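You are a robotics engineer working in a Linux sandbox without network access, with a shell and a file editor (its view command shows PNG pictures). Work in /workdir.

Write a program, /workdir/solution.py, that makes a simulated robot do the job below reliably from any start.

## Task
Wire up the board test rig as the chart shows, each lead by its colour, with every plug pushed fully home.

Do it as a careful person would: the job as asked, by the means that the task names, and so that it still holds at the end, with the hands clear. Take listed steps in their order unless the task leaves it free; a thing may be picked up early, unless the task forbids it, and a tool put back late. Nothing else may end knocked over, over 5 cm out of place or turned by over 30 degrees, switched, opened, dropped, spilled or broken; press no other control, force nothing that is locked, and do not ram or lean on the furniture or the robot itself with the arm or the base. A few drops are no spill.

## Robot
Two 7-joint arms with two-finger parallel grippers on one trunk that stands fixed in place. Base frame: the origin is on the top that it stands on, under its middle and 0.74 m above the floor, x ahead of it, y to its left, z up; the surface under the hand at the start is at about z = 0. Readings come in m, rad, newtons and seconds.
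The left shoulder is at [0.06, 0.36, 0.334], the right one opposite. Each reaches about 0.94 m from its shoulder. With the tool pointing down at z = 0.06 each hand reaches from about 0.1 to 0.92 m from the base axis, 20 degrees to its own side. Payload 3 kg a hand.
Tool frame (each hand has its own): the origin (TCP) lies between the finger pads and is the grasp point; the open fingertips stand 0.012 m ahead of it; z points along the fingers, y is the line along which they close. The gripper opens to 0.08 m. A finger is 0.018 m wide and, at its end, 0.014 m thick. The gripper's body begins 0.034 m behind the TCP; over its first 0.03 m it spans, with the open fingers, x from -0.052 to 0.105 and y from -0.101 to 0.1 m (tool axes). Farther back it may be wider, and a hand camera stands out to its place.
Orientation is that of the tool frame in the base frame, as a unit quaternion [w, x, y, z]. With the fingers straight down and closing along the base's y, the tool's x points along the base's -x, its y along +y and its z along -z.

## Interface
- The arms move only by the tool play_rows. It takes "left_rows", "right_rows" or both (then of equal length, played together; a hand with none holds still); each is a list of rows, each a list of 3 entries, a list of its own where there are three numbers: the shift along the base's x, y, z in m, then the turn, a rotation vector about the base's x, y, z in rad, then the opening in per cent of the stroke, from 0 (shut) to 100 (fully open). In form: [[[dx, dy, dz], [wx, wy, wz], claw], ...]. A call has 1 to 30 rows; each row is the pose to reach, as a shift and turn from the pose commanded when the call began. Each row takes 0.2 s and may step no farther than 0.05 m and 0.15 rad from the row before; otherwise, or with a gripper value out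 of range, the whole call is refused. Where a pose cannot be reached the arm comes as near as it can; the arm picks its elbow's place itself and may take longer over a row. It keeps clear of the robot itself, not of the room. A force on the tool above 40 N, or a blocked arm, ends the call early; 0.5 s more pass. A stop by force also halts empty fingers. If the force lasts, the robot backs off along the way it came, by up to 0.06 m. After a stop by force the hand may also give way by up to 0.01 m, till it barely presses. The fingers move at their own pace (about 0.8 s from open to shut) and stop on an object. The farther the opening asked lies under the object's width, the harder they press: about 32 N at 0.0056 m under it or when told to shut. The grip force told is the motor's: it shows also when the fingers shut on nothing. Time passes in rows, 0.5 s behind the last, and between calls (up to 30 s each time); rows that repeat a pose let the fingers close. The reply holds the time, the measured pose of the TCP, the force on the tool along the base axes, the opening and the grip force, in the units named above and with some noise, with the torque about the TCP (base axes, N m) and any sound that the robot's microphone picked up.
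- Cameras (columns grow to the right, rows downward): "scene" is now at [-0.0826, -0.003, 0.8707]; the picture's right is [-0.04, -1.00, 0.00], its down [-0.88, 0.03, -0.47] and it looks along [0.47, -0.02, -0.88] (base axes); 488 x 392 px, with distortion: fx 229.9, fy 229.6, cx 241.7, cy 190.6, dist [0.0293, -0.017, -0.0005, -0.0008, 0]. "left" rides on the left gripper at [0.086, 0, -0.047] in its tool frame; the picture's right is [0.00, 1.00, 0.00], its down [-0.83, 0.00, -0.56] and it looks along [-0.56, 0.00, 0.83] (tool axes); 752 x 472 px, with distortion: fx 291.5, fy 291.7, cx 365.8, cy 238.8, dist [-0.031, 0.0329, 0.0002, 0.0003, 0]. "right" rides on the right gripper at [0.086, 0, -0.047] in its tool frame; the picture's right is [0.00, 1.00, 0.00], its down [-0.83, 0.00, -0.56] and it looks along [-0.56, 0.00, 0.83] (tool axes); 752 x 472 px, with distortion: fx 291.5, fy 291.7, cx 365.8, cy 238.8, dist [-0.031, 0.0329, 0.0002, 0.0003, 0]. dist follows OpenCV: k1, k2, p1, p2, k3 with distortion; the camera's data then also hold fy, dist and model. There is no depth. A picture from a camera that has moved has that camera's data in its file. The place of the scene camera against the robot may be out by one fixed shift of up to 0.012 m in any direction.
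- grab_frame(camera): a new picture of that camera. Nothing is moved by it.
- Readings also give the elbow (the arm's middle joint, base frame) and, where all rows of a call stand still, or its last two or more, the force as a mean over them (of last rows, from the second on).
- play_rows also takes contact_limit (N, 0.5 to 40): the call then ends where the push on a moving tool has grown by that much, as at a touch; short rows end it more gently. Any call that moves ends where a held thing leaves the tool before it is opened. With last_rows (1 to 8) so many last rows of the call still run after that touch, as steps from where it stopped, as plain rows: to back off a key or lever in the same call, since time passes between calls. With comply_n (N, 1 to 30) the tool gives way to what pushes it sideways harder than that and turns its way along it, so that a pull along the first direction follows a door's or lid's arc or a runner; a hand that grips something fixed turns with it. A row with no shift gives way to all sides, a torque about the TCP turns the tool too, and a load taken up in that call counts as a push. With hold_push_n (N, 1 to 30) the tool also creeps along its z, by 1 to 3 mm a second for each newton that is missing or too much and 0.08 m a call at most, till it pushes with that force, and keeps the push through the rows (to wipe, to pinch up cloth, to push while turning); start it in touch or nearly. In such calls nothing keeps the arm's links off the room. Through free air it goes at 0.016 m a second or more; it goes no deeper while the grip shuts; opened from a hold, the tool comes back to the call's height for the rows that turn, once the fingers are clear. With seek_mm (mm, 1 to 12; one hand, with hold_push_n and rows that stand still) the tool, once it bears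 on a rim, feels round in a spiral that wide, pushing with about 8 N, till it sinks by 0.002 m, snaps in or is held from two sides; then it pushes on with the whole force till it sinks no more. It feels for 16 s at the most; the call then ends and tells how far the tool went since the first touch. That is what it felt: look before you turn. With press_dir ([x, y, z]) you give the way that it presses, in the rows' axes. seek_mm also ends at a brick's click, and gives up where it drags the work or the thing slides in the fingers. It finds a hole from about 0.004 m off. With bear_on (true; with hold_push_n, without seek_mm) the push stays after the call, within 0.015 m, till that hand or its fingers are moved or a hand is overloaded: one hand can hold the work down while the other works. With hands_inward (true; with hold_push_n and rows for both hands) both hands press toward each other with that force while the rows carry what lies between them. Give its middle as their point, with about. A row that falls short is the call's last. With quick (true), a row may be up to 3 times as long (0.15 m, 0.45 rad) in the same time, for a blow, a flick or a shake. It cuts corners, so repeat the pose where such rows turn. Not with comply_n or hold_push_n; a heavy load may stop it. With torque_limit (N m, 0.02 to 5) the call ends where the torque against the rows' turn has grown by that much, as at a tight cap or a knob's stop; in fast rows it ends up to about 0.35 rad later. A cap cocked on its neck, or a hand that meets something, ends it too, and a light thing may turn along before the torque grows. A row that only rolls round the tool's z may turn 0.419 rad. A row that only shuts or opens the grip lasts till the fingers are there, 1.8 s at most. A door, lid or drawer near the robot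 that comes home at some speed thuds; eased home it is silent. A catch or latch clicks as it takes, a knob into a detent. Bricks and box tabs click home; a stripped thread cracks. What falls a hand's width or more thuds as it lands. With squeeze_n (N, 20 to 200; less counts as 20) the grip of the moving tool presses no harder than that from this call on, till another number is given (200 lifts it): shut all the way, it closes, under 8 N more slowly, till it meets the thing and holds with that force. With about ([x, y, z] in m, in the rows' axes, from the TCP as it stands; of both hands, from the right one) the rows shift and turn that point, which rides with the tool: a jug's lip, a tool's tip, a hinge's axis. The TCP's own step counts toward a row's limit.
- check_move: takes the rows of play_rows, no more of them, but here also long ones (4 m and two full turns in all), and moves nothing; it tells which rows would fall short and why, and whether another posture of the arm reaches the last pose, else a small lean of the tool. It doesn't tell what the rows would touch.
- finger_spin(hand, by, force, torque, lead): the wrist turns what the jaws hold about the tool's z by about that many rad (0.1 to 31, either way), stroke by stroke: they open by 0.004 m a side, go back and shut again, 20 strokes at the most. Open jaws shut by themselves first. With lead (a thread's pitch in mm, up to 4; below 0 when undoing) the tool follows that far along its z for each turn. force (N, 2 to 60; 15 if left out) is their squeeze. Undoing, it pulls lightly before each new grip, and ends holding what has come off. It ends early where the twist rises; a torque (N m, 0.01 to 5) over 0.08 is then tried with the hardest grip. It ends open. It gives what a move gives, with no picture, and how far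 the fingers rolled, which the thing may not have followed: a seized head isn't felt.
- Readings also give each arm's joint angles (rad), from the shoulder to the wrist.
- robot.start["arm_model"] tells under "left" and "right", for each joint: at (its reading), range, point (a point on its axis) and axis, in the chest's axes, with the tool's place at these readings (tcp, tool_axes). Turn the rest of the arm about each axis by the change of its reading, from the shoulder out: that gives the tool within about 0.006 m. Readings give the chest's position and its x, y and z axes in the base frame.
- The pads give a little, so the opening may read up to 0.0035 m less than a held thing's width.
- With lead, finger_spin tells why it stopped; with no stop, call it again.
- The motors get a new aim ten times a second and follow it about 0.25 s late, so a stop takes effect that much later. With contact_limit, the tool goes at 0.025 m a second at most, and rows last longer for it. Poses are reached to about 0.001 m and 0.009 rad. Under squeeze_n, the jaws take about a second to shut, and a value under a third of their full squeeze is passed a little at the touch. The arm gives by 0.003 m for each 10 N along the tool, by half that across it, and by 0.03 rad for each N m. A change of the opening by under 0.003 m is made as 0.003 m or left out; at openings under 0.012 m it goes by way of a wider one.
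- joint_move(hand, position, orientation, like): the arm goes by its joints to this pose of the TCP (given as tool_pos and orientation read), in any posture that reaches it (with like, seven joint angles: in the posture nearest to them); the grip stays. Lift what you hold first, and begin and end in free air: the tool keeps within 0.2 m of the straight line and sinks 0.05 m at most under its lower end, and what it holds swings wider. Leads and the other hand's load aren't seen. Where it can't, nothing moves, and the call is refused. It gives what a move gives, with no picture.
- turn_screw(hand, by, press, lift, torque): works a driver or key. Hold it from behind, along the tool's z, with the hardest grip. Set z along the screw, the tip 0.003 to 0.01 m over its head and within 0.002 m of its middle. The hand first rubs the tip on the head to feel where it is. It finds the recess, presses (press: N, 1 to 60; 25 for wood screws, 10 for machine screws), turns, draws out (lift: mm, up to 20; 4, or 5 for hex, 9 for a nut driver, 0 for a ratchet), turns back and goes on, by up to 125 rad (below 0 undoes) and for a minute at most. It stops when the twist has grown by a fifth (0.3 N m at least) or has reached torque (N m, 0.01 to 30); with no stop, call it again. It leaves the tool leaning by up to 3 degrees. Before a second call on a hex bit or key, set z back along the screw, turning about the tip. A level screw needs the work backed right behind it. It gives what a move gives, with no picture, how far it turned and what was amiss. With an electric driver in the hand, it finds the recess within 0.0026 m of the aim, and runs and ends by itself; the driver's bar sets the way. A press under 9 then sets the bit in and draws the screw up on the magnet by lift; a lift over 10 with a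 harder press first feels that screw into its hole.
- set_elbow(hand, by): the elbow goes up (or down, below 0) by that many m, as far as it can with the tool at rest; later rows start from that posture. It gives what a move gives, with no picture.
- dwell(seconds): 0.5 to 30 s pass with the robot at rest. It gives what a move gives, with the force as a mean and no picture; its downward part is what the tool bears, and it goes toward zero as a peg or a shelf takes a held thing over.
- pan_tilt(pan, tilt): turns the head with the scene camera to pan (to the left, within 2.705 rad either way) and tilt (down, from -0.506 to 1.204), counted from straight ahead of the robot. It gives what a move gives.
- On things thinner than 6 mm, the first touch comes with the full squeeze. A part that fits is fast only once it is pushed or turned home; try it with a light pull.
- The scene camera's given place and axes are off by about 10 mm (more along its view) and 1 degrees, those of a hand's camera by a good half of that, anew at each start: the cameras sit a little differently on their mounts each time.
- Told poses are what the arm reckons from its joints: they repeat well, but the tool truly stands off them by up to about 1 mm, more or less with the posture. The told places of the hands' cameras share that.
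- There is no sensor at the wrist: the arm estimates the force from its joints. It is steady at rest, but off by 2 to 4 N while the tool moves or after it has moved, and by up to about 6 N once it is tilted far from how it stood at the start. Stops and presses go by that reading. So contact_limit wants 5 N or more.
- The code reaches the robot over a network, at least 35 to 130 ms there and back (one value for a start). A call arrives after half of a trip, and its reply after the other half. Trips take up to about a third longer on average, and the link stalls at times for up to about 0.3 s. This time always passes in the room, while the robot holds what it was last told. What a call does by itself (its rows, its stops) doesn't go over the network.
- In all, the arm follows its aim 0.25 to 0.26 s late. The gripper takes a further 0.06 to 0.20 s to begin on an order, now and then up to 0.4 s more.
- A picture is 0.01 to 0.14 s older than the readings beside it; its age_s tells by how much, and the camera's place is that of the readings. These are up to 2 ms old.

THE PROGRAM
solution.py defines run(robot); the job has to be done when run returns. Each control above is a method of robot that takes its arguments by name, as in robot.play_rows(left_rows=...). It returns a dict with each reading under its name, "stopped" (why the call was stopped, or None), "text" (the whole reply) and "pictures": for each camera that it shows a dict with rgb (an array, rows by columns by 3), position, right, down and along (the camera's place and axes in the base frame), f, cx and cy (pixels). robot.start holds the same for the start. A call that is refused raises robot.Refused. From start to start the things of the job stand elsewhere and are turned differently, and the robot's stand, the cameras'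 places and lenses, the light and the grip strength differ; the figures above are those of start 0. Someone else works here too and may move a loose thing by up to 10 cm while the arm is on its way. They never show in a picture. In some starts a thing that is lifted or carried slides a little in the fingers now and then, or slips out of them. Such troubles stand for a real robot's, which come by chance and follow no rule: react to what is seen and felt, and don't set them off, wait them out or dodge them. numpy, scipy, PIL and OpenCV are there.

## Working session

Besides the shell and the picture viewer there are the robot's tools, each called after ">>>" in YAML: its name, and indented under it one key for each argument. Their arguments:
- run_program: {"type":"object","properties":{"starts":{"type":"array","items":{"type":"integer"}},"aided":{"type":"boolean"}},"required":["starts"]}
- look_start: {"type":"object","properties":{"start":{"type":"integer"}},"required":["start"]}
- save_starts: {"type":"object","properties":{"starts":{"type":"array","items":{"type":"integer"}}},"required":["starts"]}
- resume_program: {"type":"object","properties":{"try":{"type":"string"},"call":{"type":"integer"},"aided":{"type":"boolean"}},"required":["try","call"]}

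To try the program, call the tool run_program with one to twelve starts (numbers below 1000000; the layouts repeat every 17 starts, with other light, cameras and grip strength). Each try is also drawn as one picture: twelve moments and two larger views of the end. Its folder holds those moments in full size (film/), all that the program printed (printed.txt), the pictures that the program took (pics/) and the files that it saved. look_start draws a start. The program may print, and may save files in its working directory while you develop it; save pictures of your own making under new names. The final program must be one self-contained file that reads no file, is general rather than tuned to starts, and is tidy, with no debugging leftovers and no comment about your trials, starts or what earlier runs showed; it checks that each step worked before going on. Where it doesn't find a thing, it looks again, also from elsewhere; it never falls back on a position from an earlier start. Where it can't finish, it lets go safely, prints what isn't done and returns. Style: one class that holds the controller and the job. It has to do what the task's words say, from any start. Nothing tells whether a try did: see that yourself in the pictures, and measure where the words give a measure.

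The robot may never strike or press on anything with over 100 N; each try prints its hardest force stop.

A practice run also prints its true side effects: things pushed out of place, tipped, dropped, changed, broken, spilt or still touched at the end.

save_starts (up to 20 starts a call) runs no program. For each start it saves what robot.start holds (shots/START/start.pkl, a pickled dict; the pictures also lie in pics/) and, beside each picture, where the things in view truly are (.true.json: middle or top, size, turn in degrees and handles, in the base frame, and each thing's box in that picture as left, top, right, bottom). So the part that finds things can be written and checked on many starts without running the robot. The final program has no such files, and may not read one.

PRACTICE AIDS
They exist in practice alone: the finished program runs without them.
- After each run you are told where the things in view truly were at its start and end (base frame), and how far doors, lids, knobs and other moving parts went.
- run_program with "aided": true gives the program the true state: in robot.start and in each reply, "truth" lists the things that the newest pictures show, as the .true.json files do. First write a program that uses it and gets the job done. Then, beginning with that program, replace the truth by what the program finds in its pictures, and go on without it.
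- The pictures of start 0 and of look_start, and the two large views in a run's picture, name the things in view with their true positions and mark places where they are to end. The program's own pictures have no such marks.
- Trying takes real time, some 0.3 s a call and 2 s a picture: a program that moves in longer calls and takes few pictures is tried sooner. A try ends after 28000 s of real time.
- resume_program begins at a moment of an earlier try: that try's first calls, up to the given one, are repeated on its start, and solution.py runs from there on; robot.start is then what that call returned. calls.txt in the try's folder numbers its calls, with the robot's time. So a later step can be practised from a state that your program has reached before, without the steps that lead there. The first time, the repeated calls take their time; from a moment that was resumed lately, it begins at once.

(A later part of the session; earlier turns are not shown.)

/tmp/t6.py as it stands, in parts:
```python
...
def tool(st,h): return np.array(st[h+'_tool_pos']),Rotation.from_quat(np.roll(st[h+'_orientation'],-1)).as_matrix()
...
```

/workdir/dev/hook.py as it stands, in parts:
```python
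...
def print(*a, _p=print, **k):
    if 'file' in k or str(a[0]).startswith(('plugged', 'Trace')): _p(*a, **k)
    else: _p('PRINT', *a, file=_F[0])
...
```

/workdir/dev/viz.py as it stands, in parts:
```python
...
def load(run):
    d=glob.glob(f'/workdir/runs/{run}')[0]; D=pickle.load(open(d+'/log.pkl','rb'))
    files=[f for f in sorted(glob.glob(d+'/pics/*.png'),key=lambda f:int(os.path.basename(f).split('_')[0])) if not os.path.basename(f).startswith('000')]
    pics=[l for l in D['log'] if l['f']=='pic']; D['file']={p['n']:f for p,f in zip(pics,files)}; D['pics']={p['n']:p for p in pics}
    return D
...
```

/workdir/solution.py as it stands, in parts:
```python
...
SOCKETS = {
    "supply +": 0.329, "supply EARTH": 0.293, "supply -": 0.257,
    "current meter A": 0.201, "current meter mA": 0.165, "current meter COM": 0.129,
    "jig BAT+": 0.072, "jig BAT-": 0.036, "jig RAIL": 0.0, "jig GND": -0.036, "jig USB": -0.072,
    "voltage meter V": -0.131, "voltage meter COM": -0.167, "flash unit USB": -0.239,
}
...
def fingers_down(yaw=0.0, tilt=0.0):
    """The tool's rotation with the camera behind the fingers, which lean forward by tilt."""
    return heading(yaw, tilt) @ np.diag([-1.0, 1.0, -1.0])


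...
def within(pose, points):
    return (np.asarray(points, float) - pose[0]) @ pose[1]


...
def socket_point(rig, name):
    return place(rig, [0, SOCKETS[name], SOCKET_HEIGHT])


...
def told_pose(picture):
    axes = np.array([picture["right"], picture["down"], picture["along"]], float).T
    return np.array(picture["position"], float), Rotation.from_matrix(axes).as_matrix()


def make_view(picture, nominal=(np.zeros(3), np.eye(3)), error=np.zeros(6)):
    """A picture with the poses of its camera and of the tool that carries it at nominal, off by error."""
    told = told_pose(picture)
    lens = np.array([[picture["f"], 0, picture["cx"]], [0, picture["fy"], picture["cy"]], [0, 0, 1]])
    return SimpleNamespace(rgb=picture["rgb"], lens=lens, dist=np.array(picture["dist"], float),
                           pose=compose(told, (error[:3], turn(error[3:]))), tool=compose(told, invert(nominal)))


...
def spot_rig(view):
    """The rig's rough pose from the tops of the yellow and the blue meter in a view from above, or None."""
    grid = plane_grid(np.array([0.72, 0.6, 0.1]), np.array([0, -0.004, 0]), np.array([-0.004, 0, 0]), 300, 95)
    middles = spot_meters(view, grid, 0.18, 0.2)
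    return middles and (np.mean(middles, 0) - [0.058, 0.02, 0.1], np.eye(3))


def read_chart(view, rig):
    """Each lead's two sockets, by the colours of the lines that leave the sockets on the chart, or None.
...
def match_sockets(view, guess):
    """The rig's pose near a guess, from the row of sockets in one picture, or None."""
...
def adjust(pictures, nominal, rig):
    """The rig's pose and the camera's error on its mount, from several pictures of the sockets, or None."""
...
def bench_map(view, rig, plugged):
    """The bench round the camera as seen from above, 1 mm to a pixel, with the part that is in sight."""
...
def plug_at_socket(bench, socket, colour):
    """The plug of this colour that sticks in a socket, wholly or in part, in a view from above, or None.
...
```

View /tmp/m1.png

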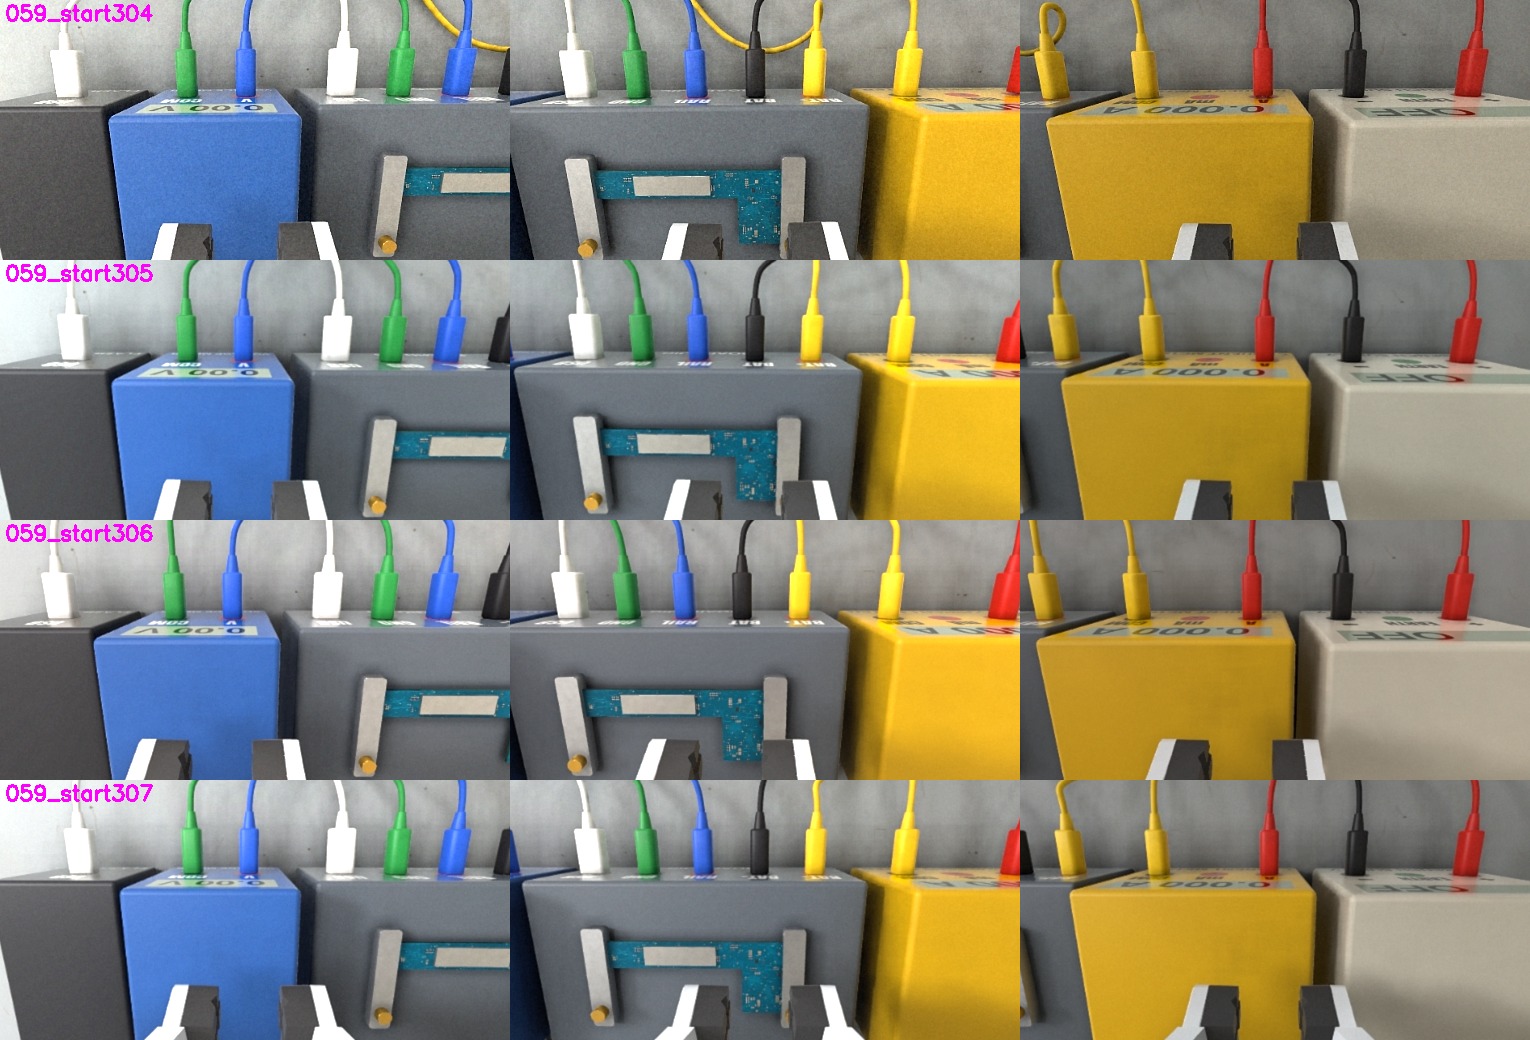

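View /tmp/m2.png

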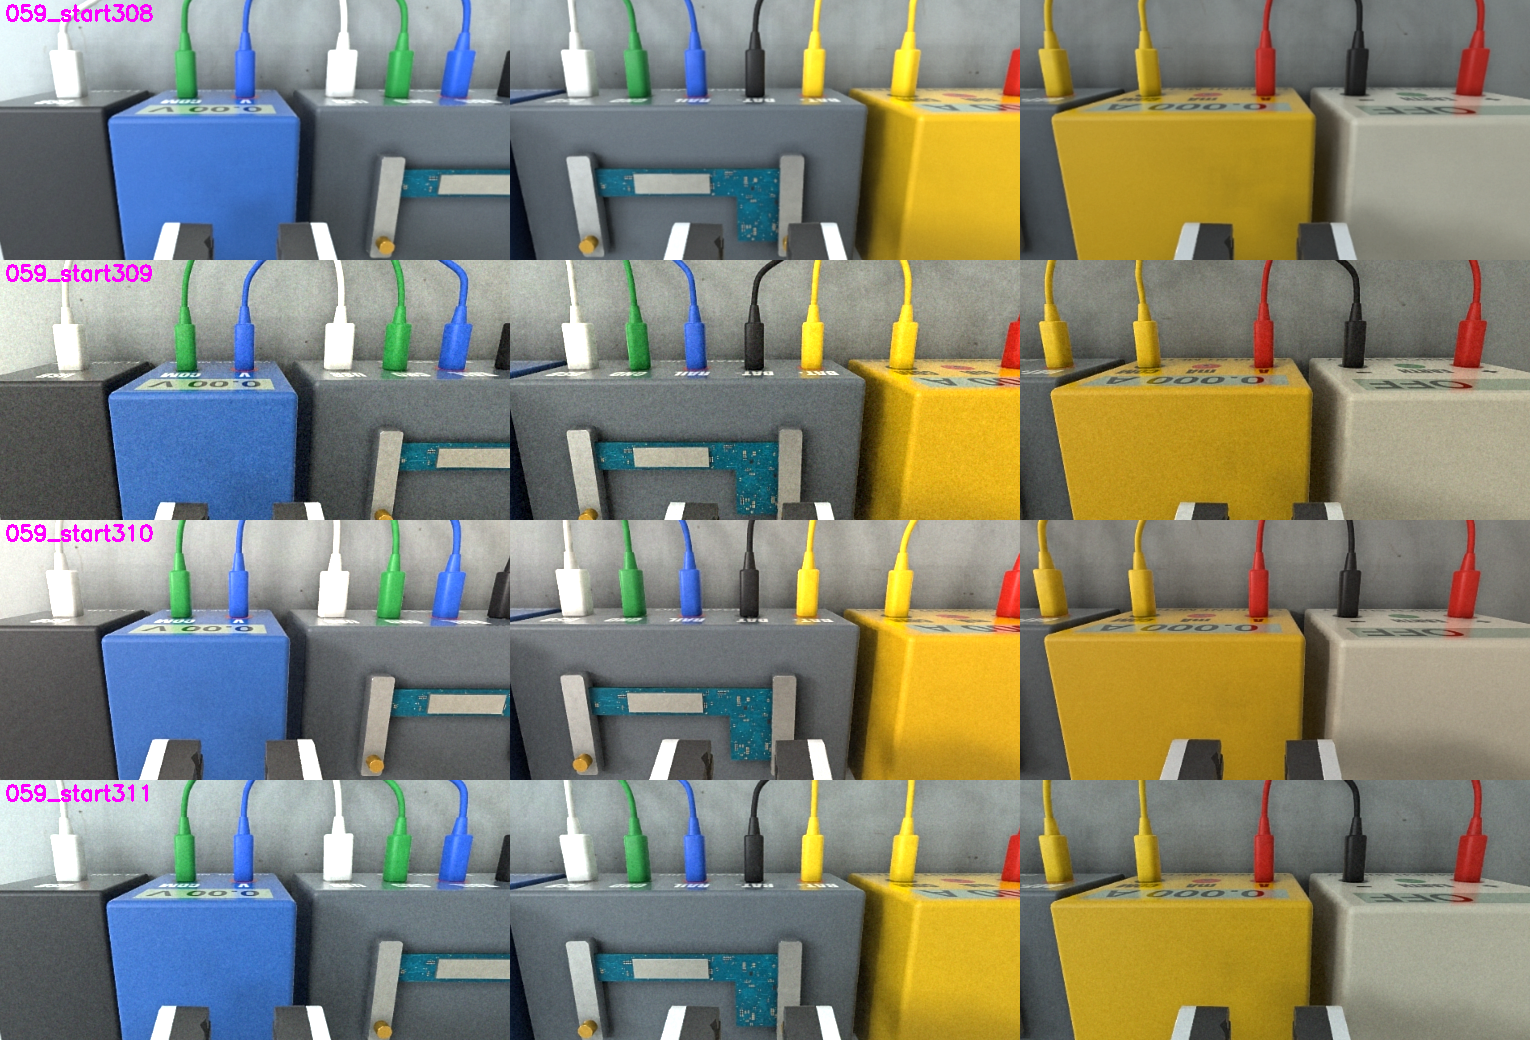

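View /tmp/m3.png

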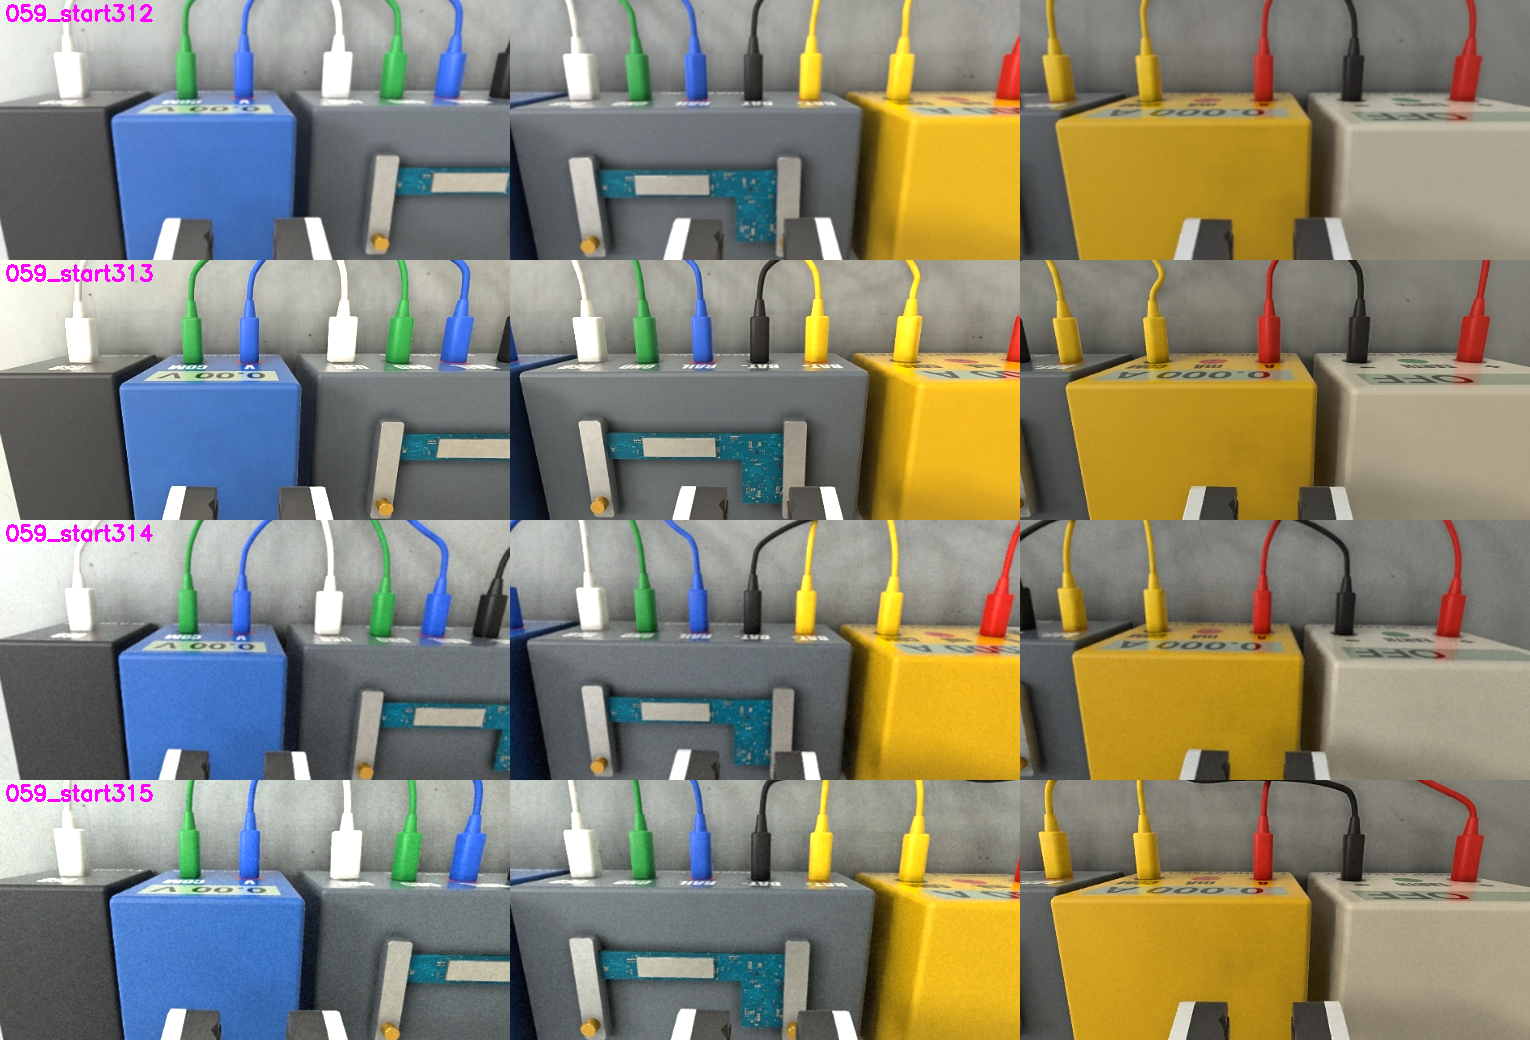

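```bash
cd /workdir && python3 - <<'E'
import glob,json,cv2,numpy as np
out=[]
for r,y in (('059_start304',0.183),('059_start306',0.183),('059_start309',0.183),('059_start313',0.183)):
    P=sorted(glob.glob(f'/workdir/runs/{r}/pics/*.png'),key=lambda p:int(p.split('/')[-1].split('_')[0]))
    P=[p for p in P if 'scene' not in p and 'mark' not in p][-12:]
    ys=[json.load(open(p[:-4]+'.json'))['position'][1] for p in P]
    p=P[int(np.argmin([abs(v-y) for v in ys]))]
    im=cv2.imread(p)[135:235,320:410]; im=np.clip(im*(125/np.median(im)),0,255).astype(np.uint8)
    im=cv2.resize(im,None,fx=4,fy=4,interpolation=cv2.INTER_CUBIC); cv2.putText(im,r,(5,20),0,.6,(255,0,255),2); out.append(im)
cv2.imwrite('/tmp/z.png',np.hstack(out))
E
grep -n -i "stop\|force" runs/059_start310/calls.txt | head
```

```text
(no output)
```

View /tmp/z.png

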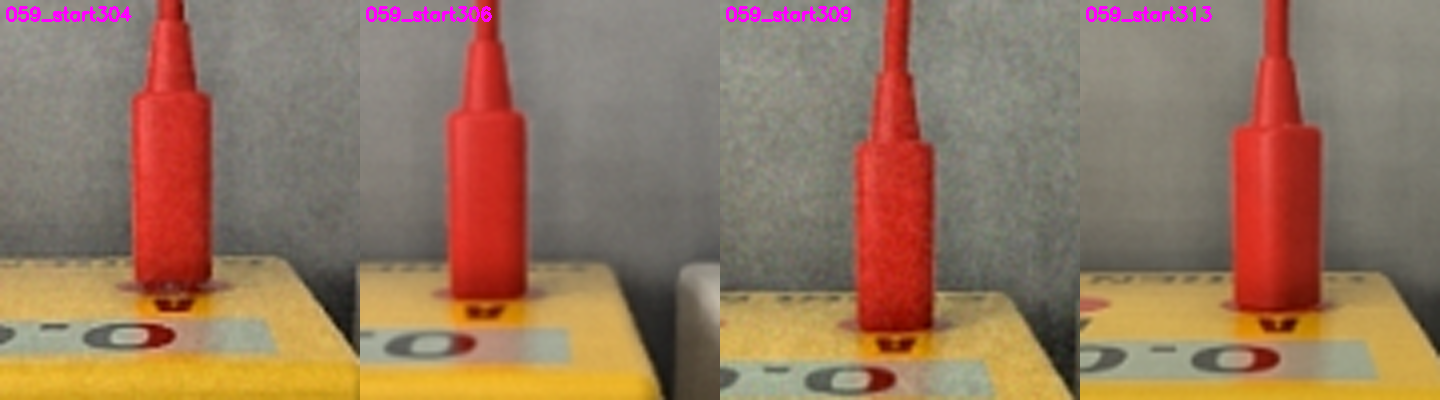

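View /workdir/runs/059_start310/film.png

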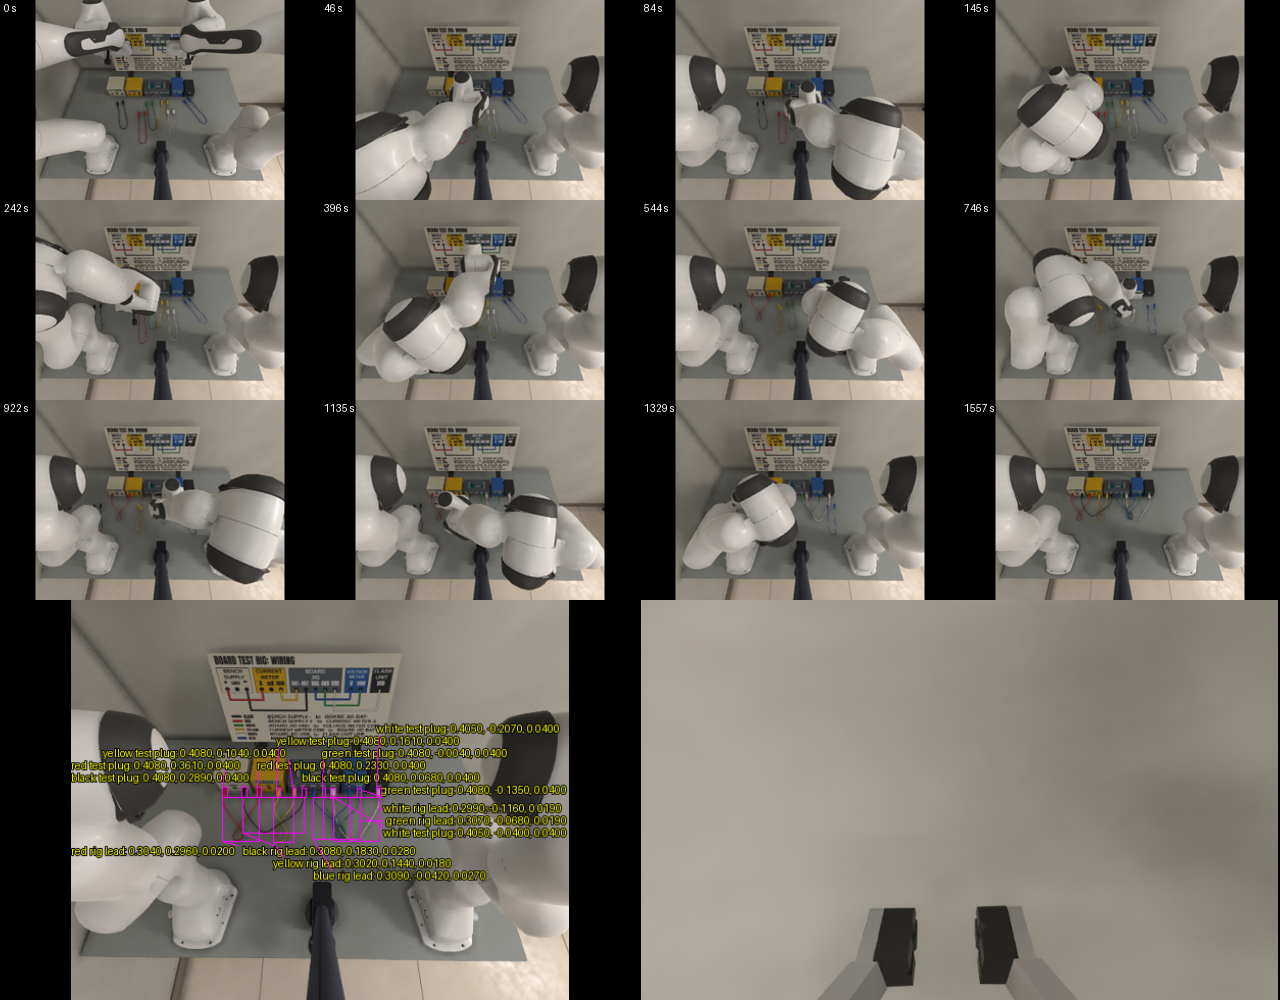

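```bash
cd /workdir && cmp solution.py runs/059_start315/solution.py && echo same; ls dev | tr '\n' ' '; cat runs/059_start304/pics/757_left.json; ls runs/059_start304/pics | head -40 | tr '\n' ' '
```

```text
same
base.py cam.py ed.py endpics.py ev.py ex1.py ex2.py ex3.py ex4.py ex5.py ex6.py ex7.py ex8.py exroll.sh final_045.py final_057.py final_059.py hook.py keep_041.py keep_sol.py kin.py m4.py mk.sh mkset.py mkset2.py mn.py mont.py mot.py over.py pics.py res.py res2.py sc.py show.sh sock.py sol.py src_v1 src_v10 src_v11 src_v12 src_v13 src_v14 src_v15 src_v16 src_v17 src_v2 src_v3 src_v4 src_v5 src_v6 src_v7 src_v8 src_v9 stat.py t100.py t101.py t102.py t110.py t111.py t112.py t113.py t114.py t115.py t120.py t121.py t122.py t123.py t124.py t125.py t126.py t130.py t131.py t132.py t133.py t134.py t140.py t141.py t150.py t151.py t152.py t153.py t154.py t155.py t20.py t21.py t22.py t23.py t24.py t30.py t31.py t32.py t33.py t40.py t41.py t42.py t43.py t44.py t45.py t50.py t51.py t52.py t53.py t54.py t60.py t61.py t62.py t63.py t64.py t65.py t70.py t71.py t72.py t73.py t74.py t75.py t76.py t77.py t78.py t80.py t81.py t82.py t83.py t84.py t85.py t90.py t91.py t92.py tops.py viz.py {"position": [0.4425, 0.3111, 0.2249], "right": [-0.0006, 1.0, 0.0008], "down": [0.9704, 0.0005, 0.2414], "along": [0.2414, 0.001, -0.9704], "f": 291.5, "cx": 365.8, "cy": 238.8, "fy": 291.7, "dist": [-0.031, 0.0329, 0.0002, 0.0003, 0], "model": "radial", "age_s": 0.025}000_left.json 000_left.png 000_right.json 000_right.png 000_scene.json 000_scene.png 012_scene.json 012_scene.png 020_left.json 020_left.png 023_left.json 023_left.png 025_left.json 025_left.png 028_left.json 028_left.png 032_left.json 032_left.png 035_left.json 035_left.png 045_right.json 045_right.png 048_right.json 048_right.png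 050_right.json 050_right.png 053_right.json 053_right.png 057_right.json 057_right.png 060_right.json 060_right.png 063_right.json 063_right.png 067_right.json 067_right.png 071_right.json 071_right.png 076_right.json 076_right.png 
```

```bash
cd /workdir && cat > dev/t160.py <<'E'
import sys,glob,json,cv2,numpy as np,importlib.util
from multiprocessing import Pool
spec=importlib.util.spec_from_file_location('S','/workdir/solution.py'); S=importlib.util.module_from_spec(spec); spec.loader.exec_module(S)
def load(p):
    d=json.load(open(p[:-4]+'.json')); d['rgb']=cv2.imread(p)[...,::-1].copy(); return d
def one(r):
    P=sorted([p for p in glob.glob(f'/workdir/runs/{r}/pics/*.png') if 'mark' not in p],key=lambda p:int(p.split('/')[-1].split('_')[0]))
    sc=S.make_view(load([p for p in P if 'scene' in p][1])); guess=S.spot_rig(sc); wiring=S.read_chart(sc,guess)
    plugged={n:c for c,ns in wiring.items() for n in ns}
    R=np.array([[0,1,0],[-.83,0,-.56],[-.56,0,.83]]).T
    cal={}
    for h in ('left','right'):
        Q=[load(p) for p in P if h in p]
        told=S.told_pose(Q[0]); nominal=np.array([0.086,0,-0.047]),S.fingers_down().T@told[1]
        rig=S.match_sockets(S.make_view(Q[1]),guess)
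        cal[h]=(nominal,*S.adjust(Q[1:5],nominal,rig)); guess=cal[h][1]
    outs={}
    for p in [p for p in P if 'scene' not in p][-16:]:
        h='left' if 'left' in p else 'right'; nominal,rig,err=cal[h]
        v=S.make_view(load(p),nominal,err); t=S.within(rig,v.tool[0])
        n=min(plugged,key=lambda n:abs(S.SOCKETS[n]-t[1]))
        if abs(t[0]-0.035)>0.004 or abs(S.SOCKETS[n]-t[1])>0.004: continue
        pl=S.plug_at_socket(S.bench_map(v,rig,plugged),(S.socket_point(rig,n),rig[1]),plugged[n])
        outs[n]=pl.out*1000 if pl else np.nan
    return r,[outs.get(n,np.nan) for n in S.SOCKETS if n in plugged],[plugged[n][:3] for n in S.SOCKETS if n in plugged]
if __name__=='__main__':
    for r,o,c in Pool(4).map(one,sys.argv[1:]): print(r,' '.join(f'{k}{v:+.1f}' for k,v in zip(c,o)))
E
timeout 550 python3 dev/t160.py $(for s in $(seq 304 315); do echo 059_start$s; done)
```

```text
059_start304 red-0.1 bla-0.1 red-1.4 yel-1.0 yel-1.6 bla-1.5 blu-0.6 gre-1.9 whi-0.1 blu-0.0 gre-0.8 whi+0.6
059_start305 red-0.3 bla-1.1 red-1.2 yel+0.0 yel-1.5 bla-1.4 blu-0.8 gre-1.6 whi+0.1 blu-0.6 gre-0.8 whi+0.2
059_start306 red+0.0 bla+0.0 red-1.9 yel-0.6 yel-1.8 bla-1.9 blu-0.9 gre-1.6 whi-0.2 blu-1.0 gre-0.8 whi+0.2
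059_start307 red-1.3 bla-1.1 red-1.1 yel+0.1 yel-1.3 bla-1.1 blu-0.6 gre-0.8 whi+0.7 blu+0.5 gre+0.9 whi+1.0
059_start308 red+0.0 bla+0.5 red+0.1 yel+5.6 yel-0.5 bla-0.8 blu-0.3 gre-1.0 whi+0.1 blu-0.8 gre-1.2 whi-0.5
059_start309 red+0.6 bla+1.1 red+1.5 yel+1.5 yel-0.6 bla-0.8 blu-0.0 gre+0.3 whi-0.1 blu-0.8 gre-1.9 whi-1.7
059_start310 red-0.3 bla-0.5 red-0.3 yel+0.4 yel-0.7 bla-0.7 blu+0.6 gre+0.6 whi+0.8 blu+0.2 gre+0.6 whi-0.0
059_start311 red-0.8 bla-0.5 red-1.1 yel+1.0 yel-1.6 bla-1.5 blu-0.8 gre-1.8 whi+0.3 blu-1.0 gre-1.0 whi+0.2
059_start312 red-0.4 bla-0.3 red-1.3 yel-1.2 yel-1.4 bla-1.2 blu-0.1 gre-1.6 whi+0.1 blu-1.0 gre-0.6 whi-0.1
059_start313 red-0.7 bla-0.6 red-1.2 yel+0.3 yel-1.4 bla-1.4 blu-0.1 gre-1.4 whi+0.1 blu-0.7 gre-1.0 whi-0.0
059_start314 red-0.2 bla-0.9 red-0.9 yel-0.8 yel-1.6 bla-0.1 blu-0.4 gre-0.1 whi+0.3 blu+0.1 gre-0.3 whi+0.9
059_start315 red-2.0 bla-1.5 red-1.2 yel+0.1 yel-1.6 bla-1.2 blu-0.9 gre-1.0 whi+0.9 blu+0.7 gre-0.4 whi+0.9
```

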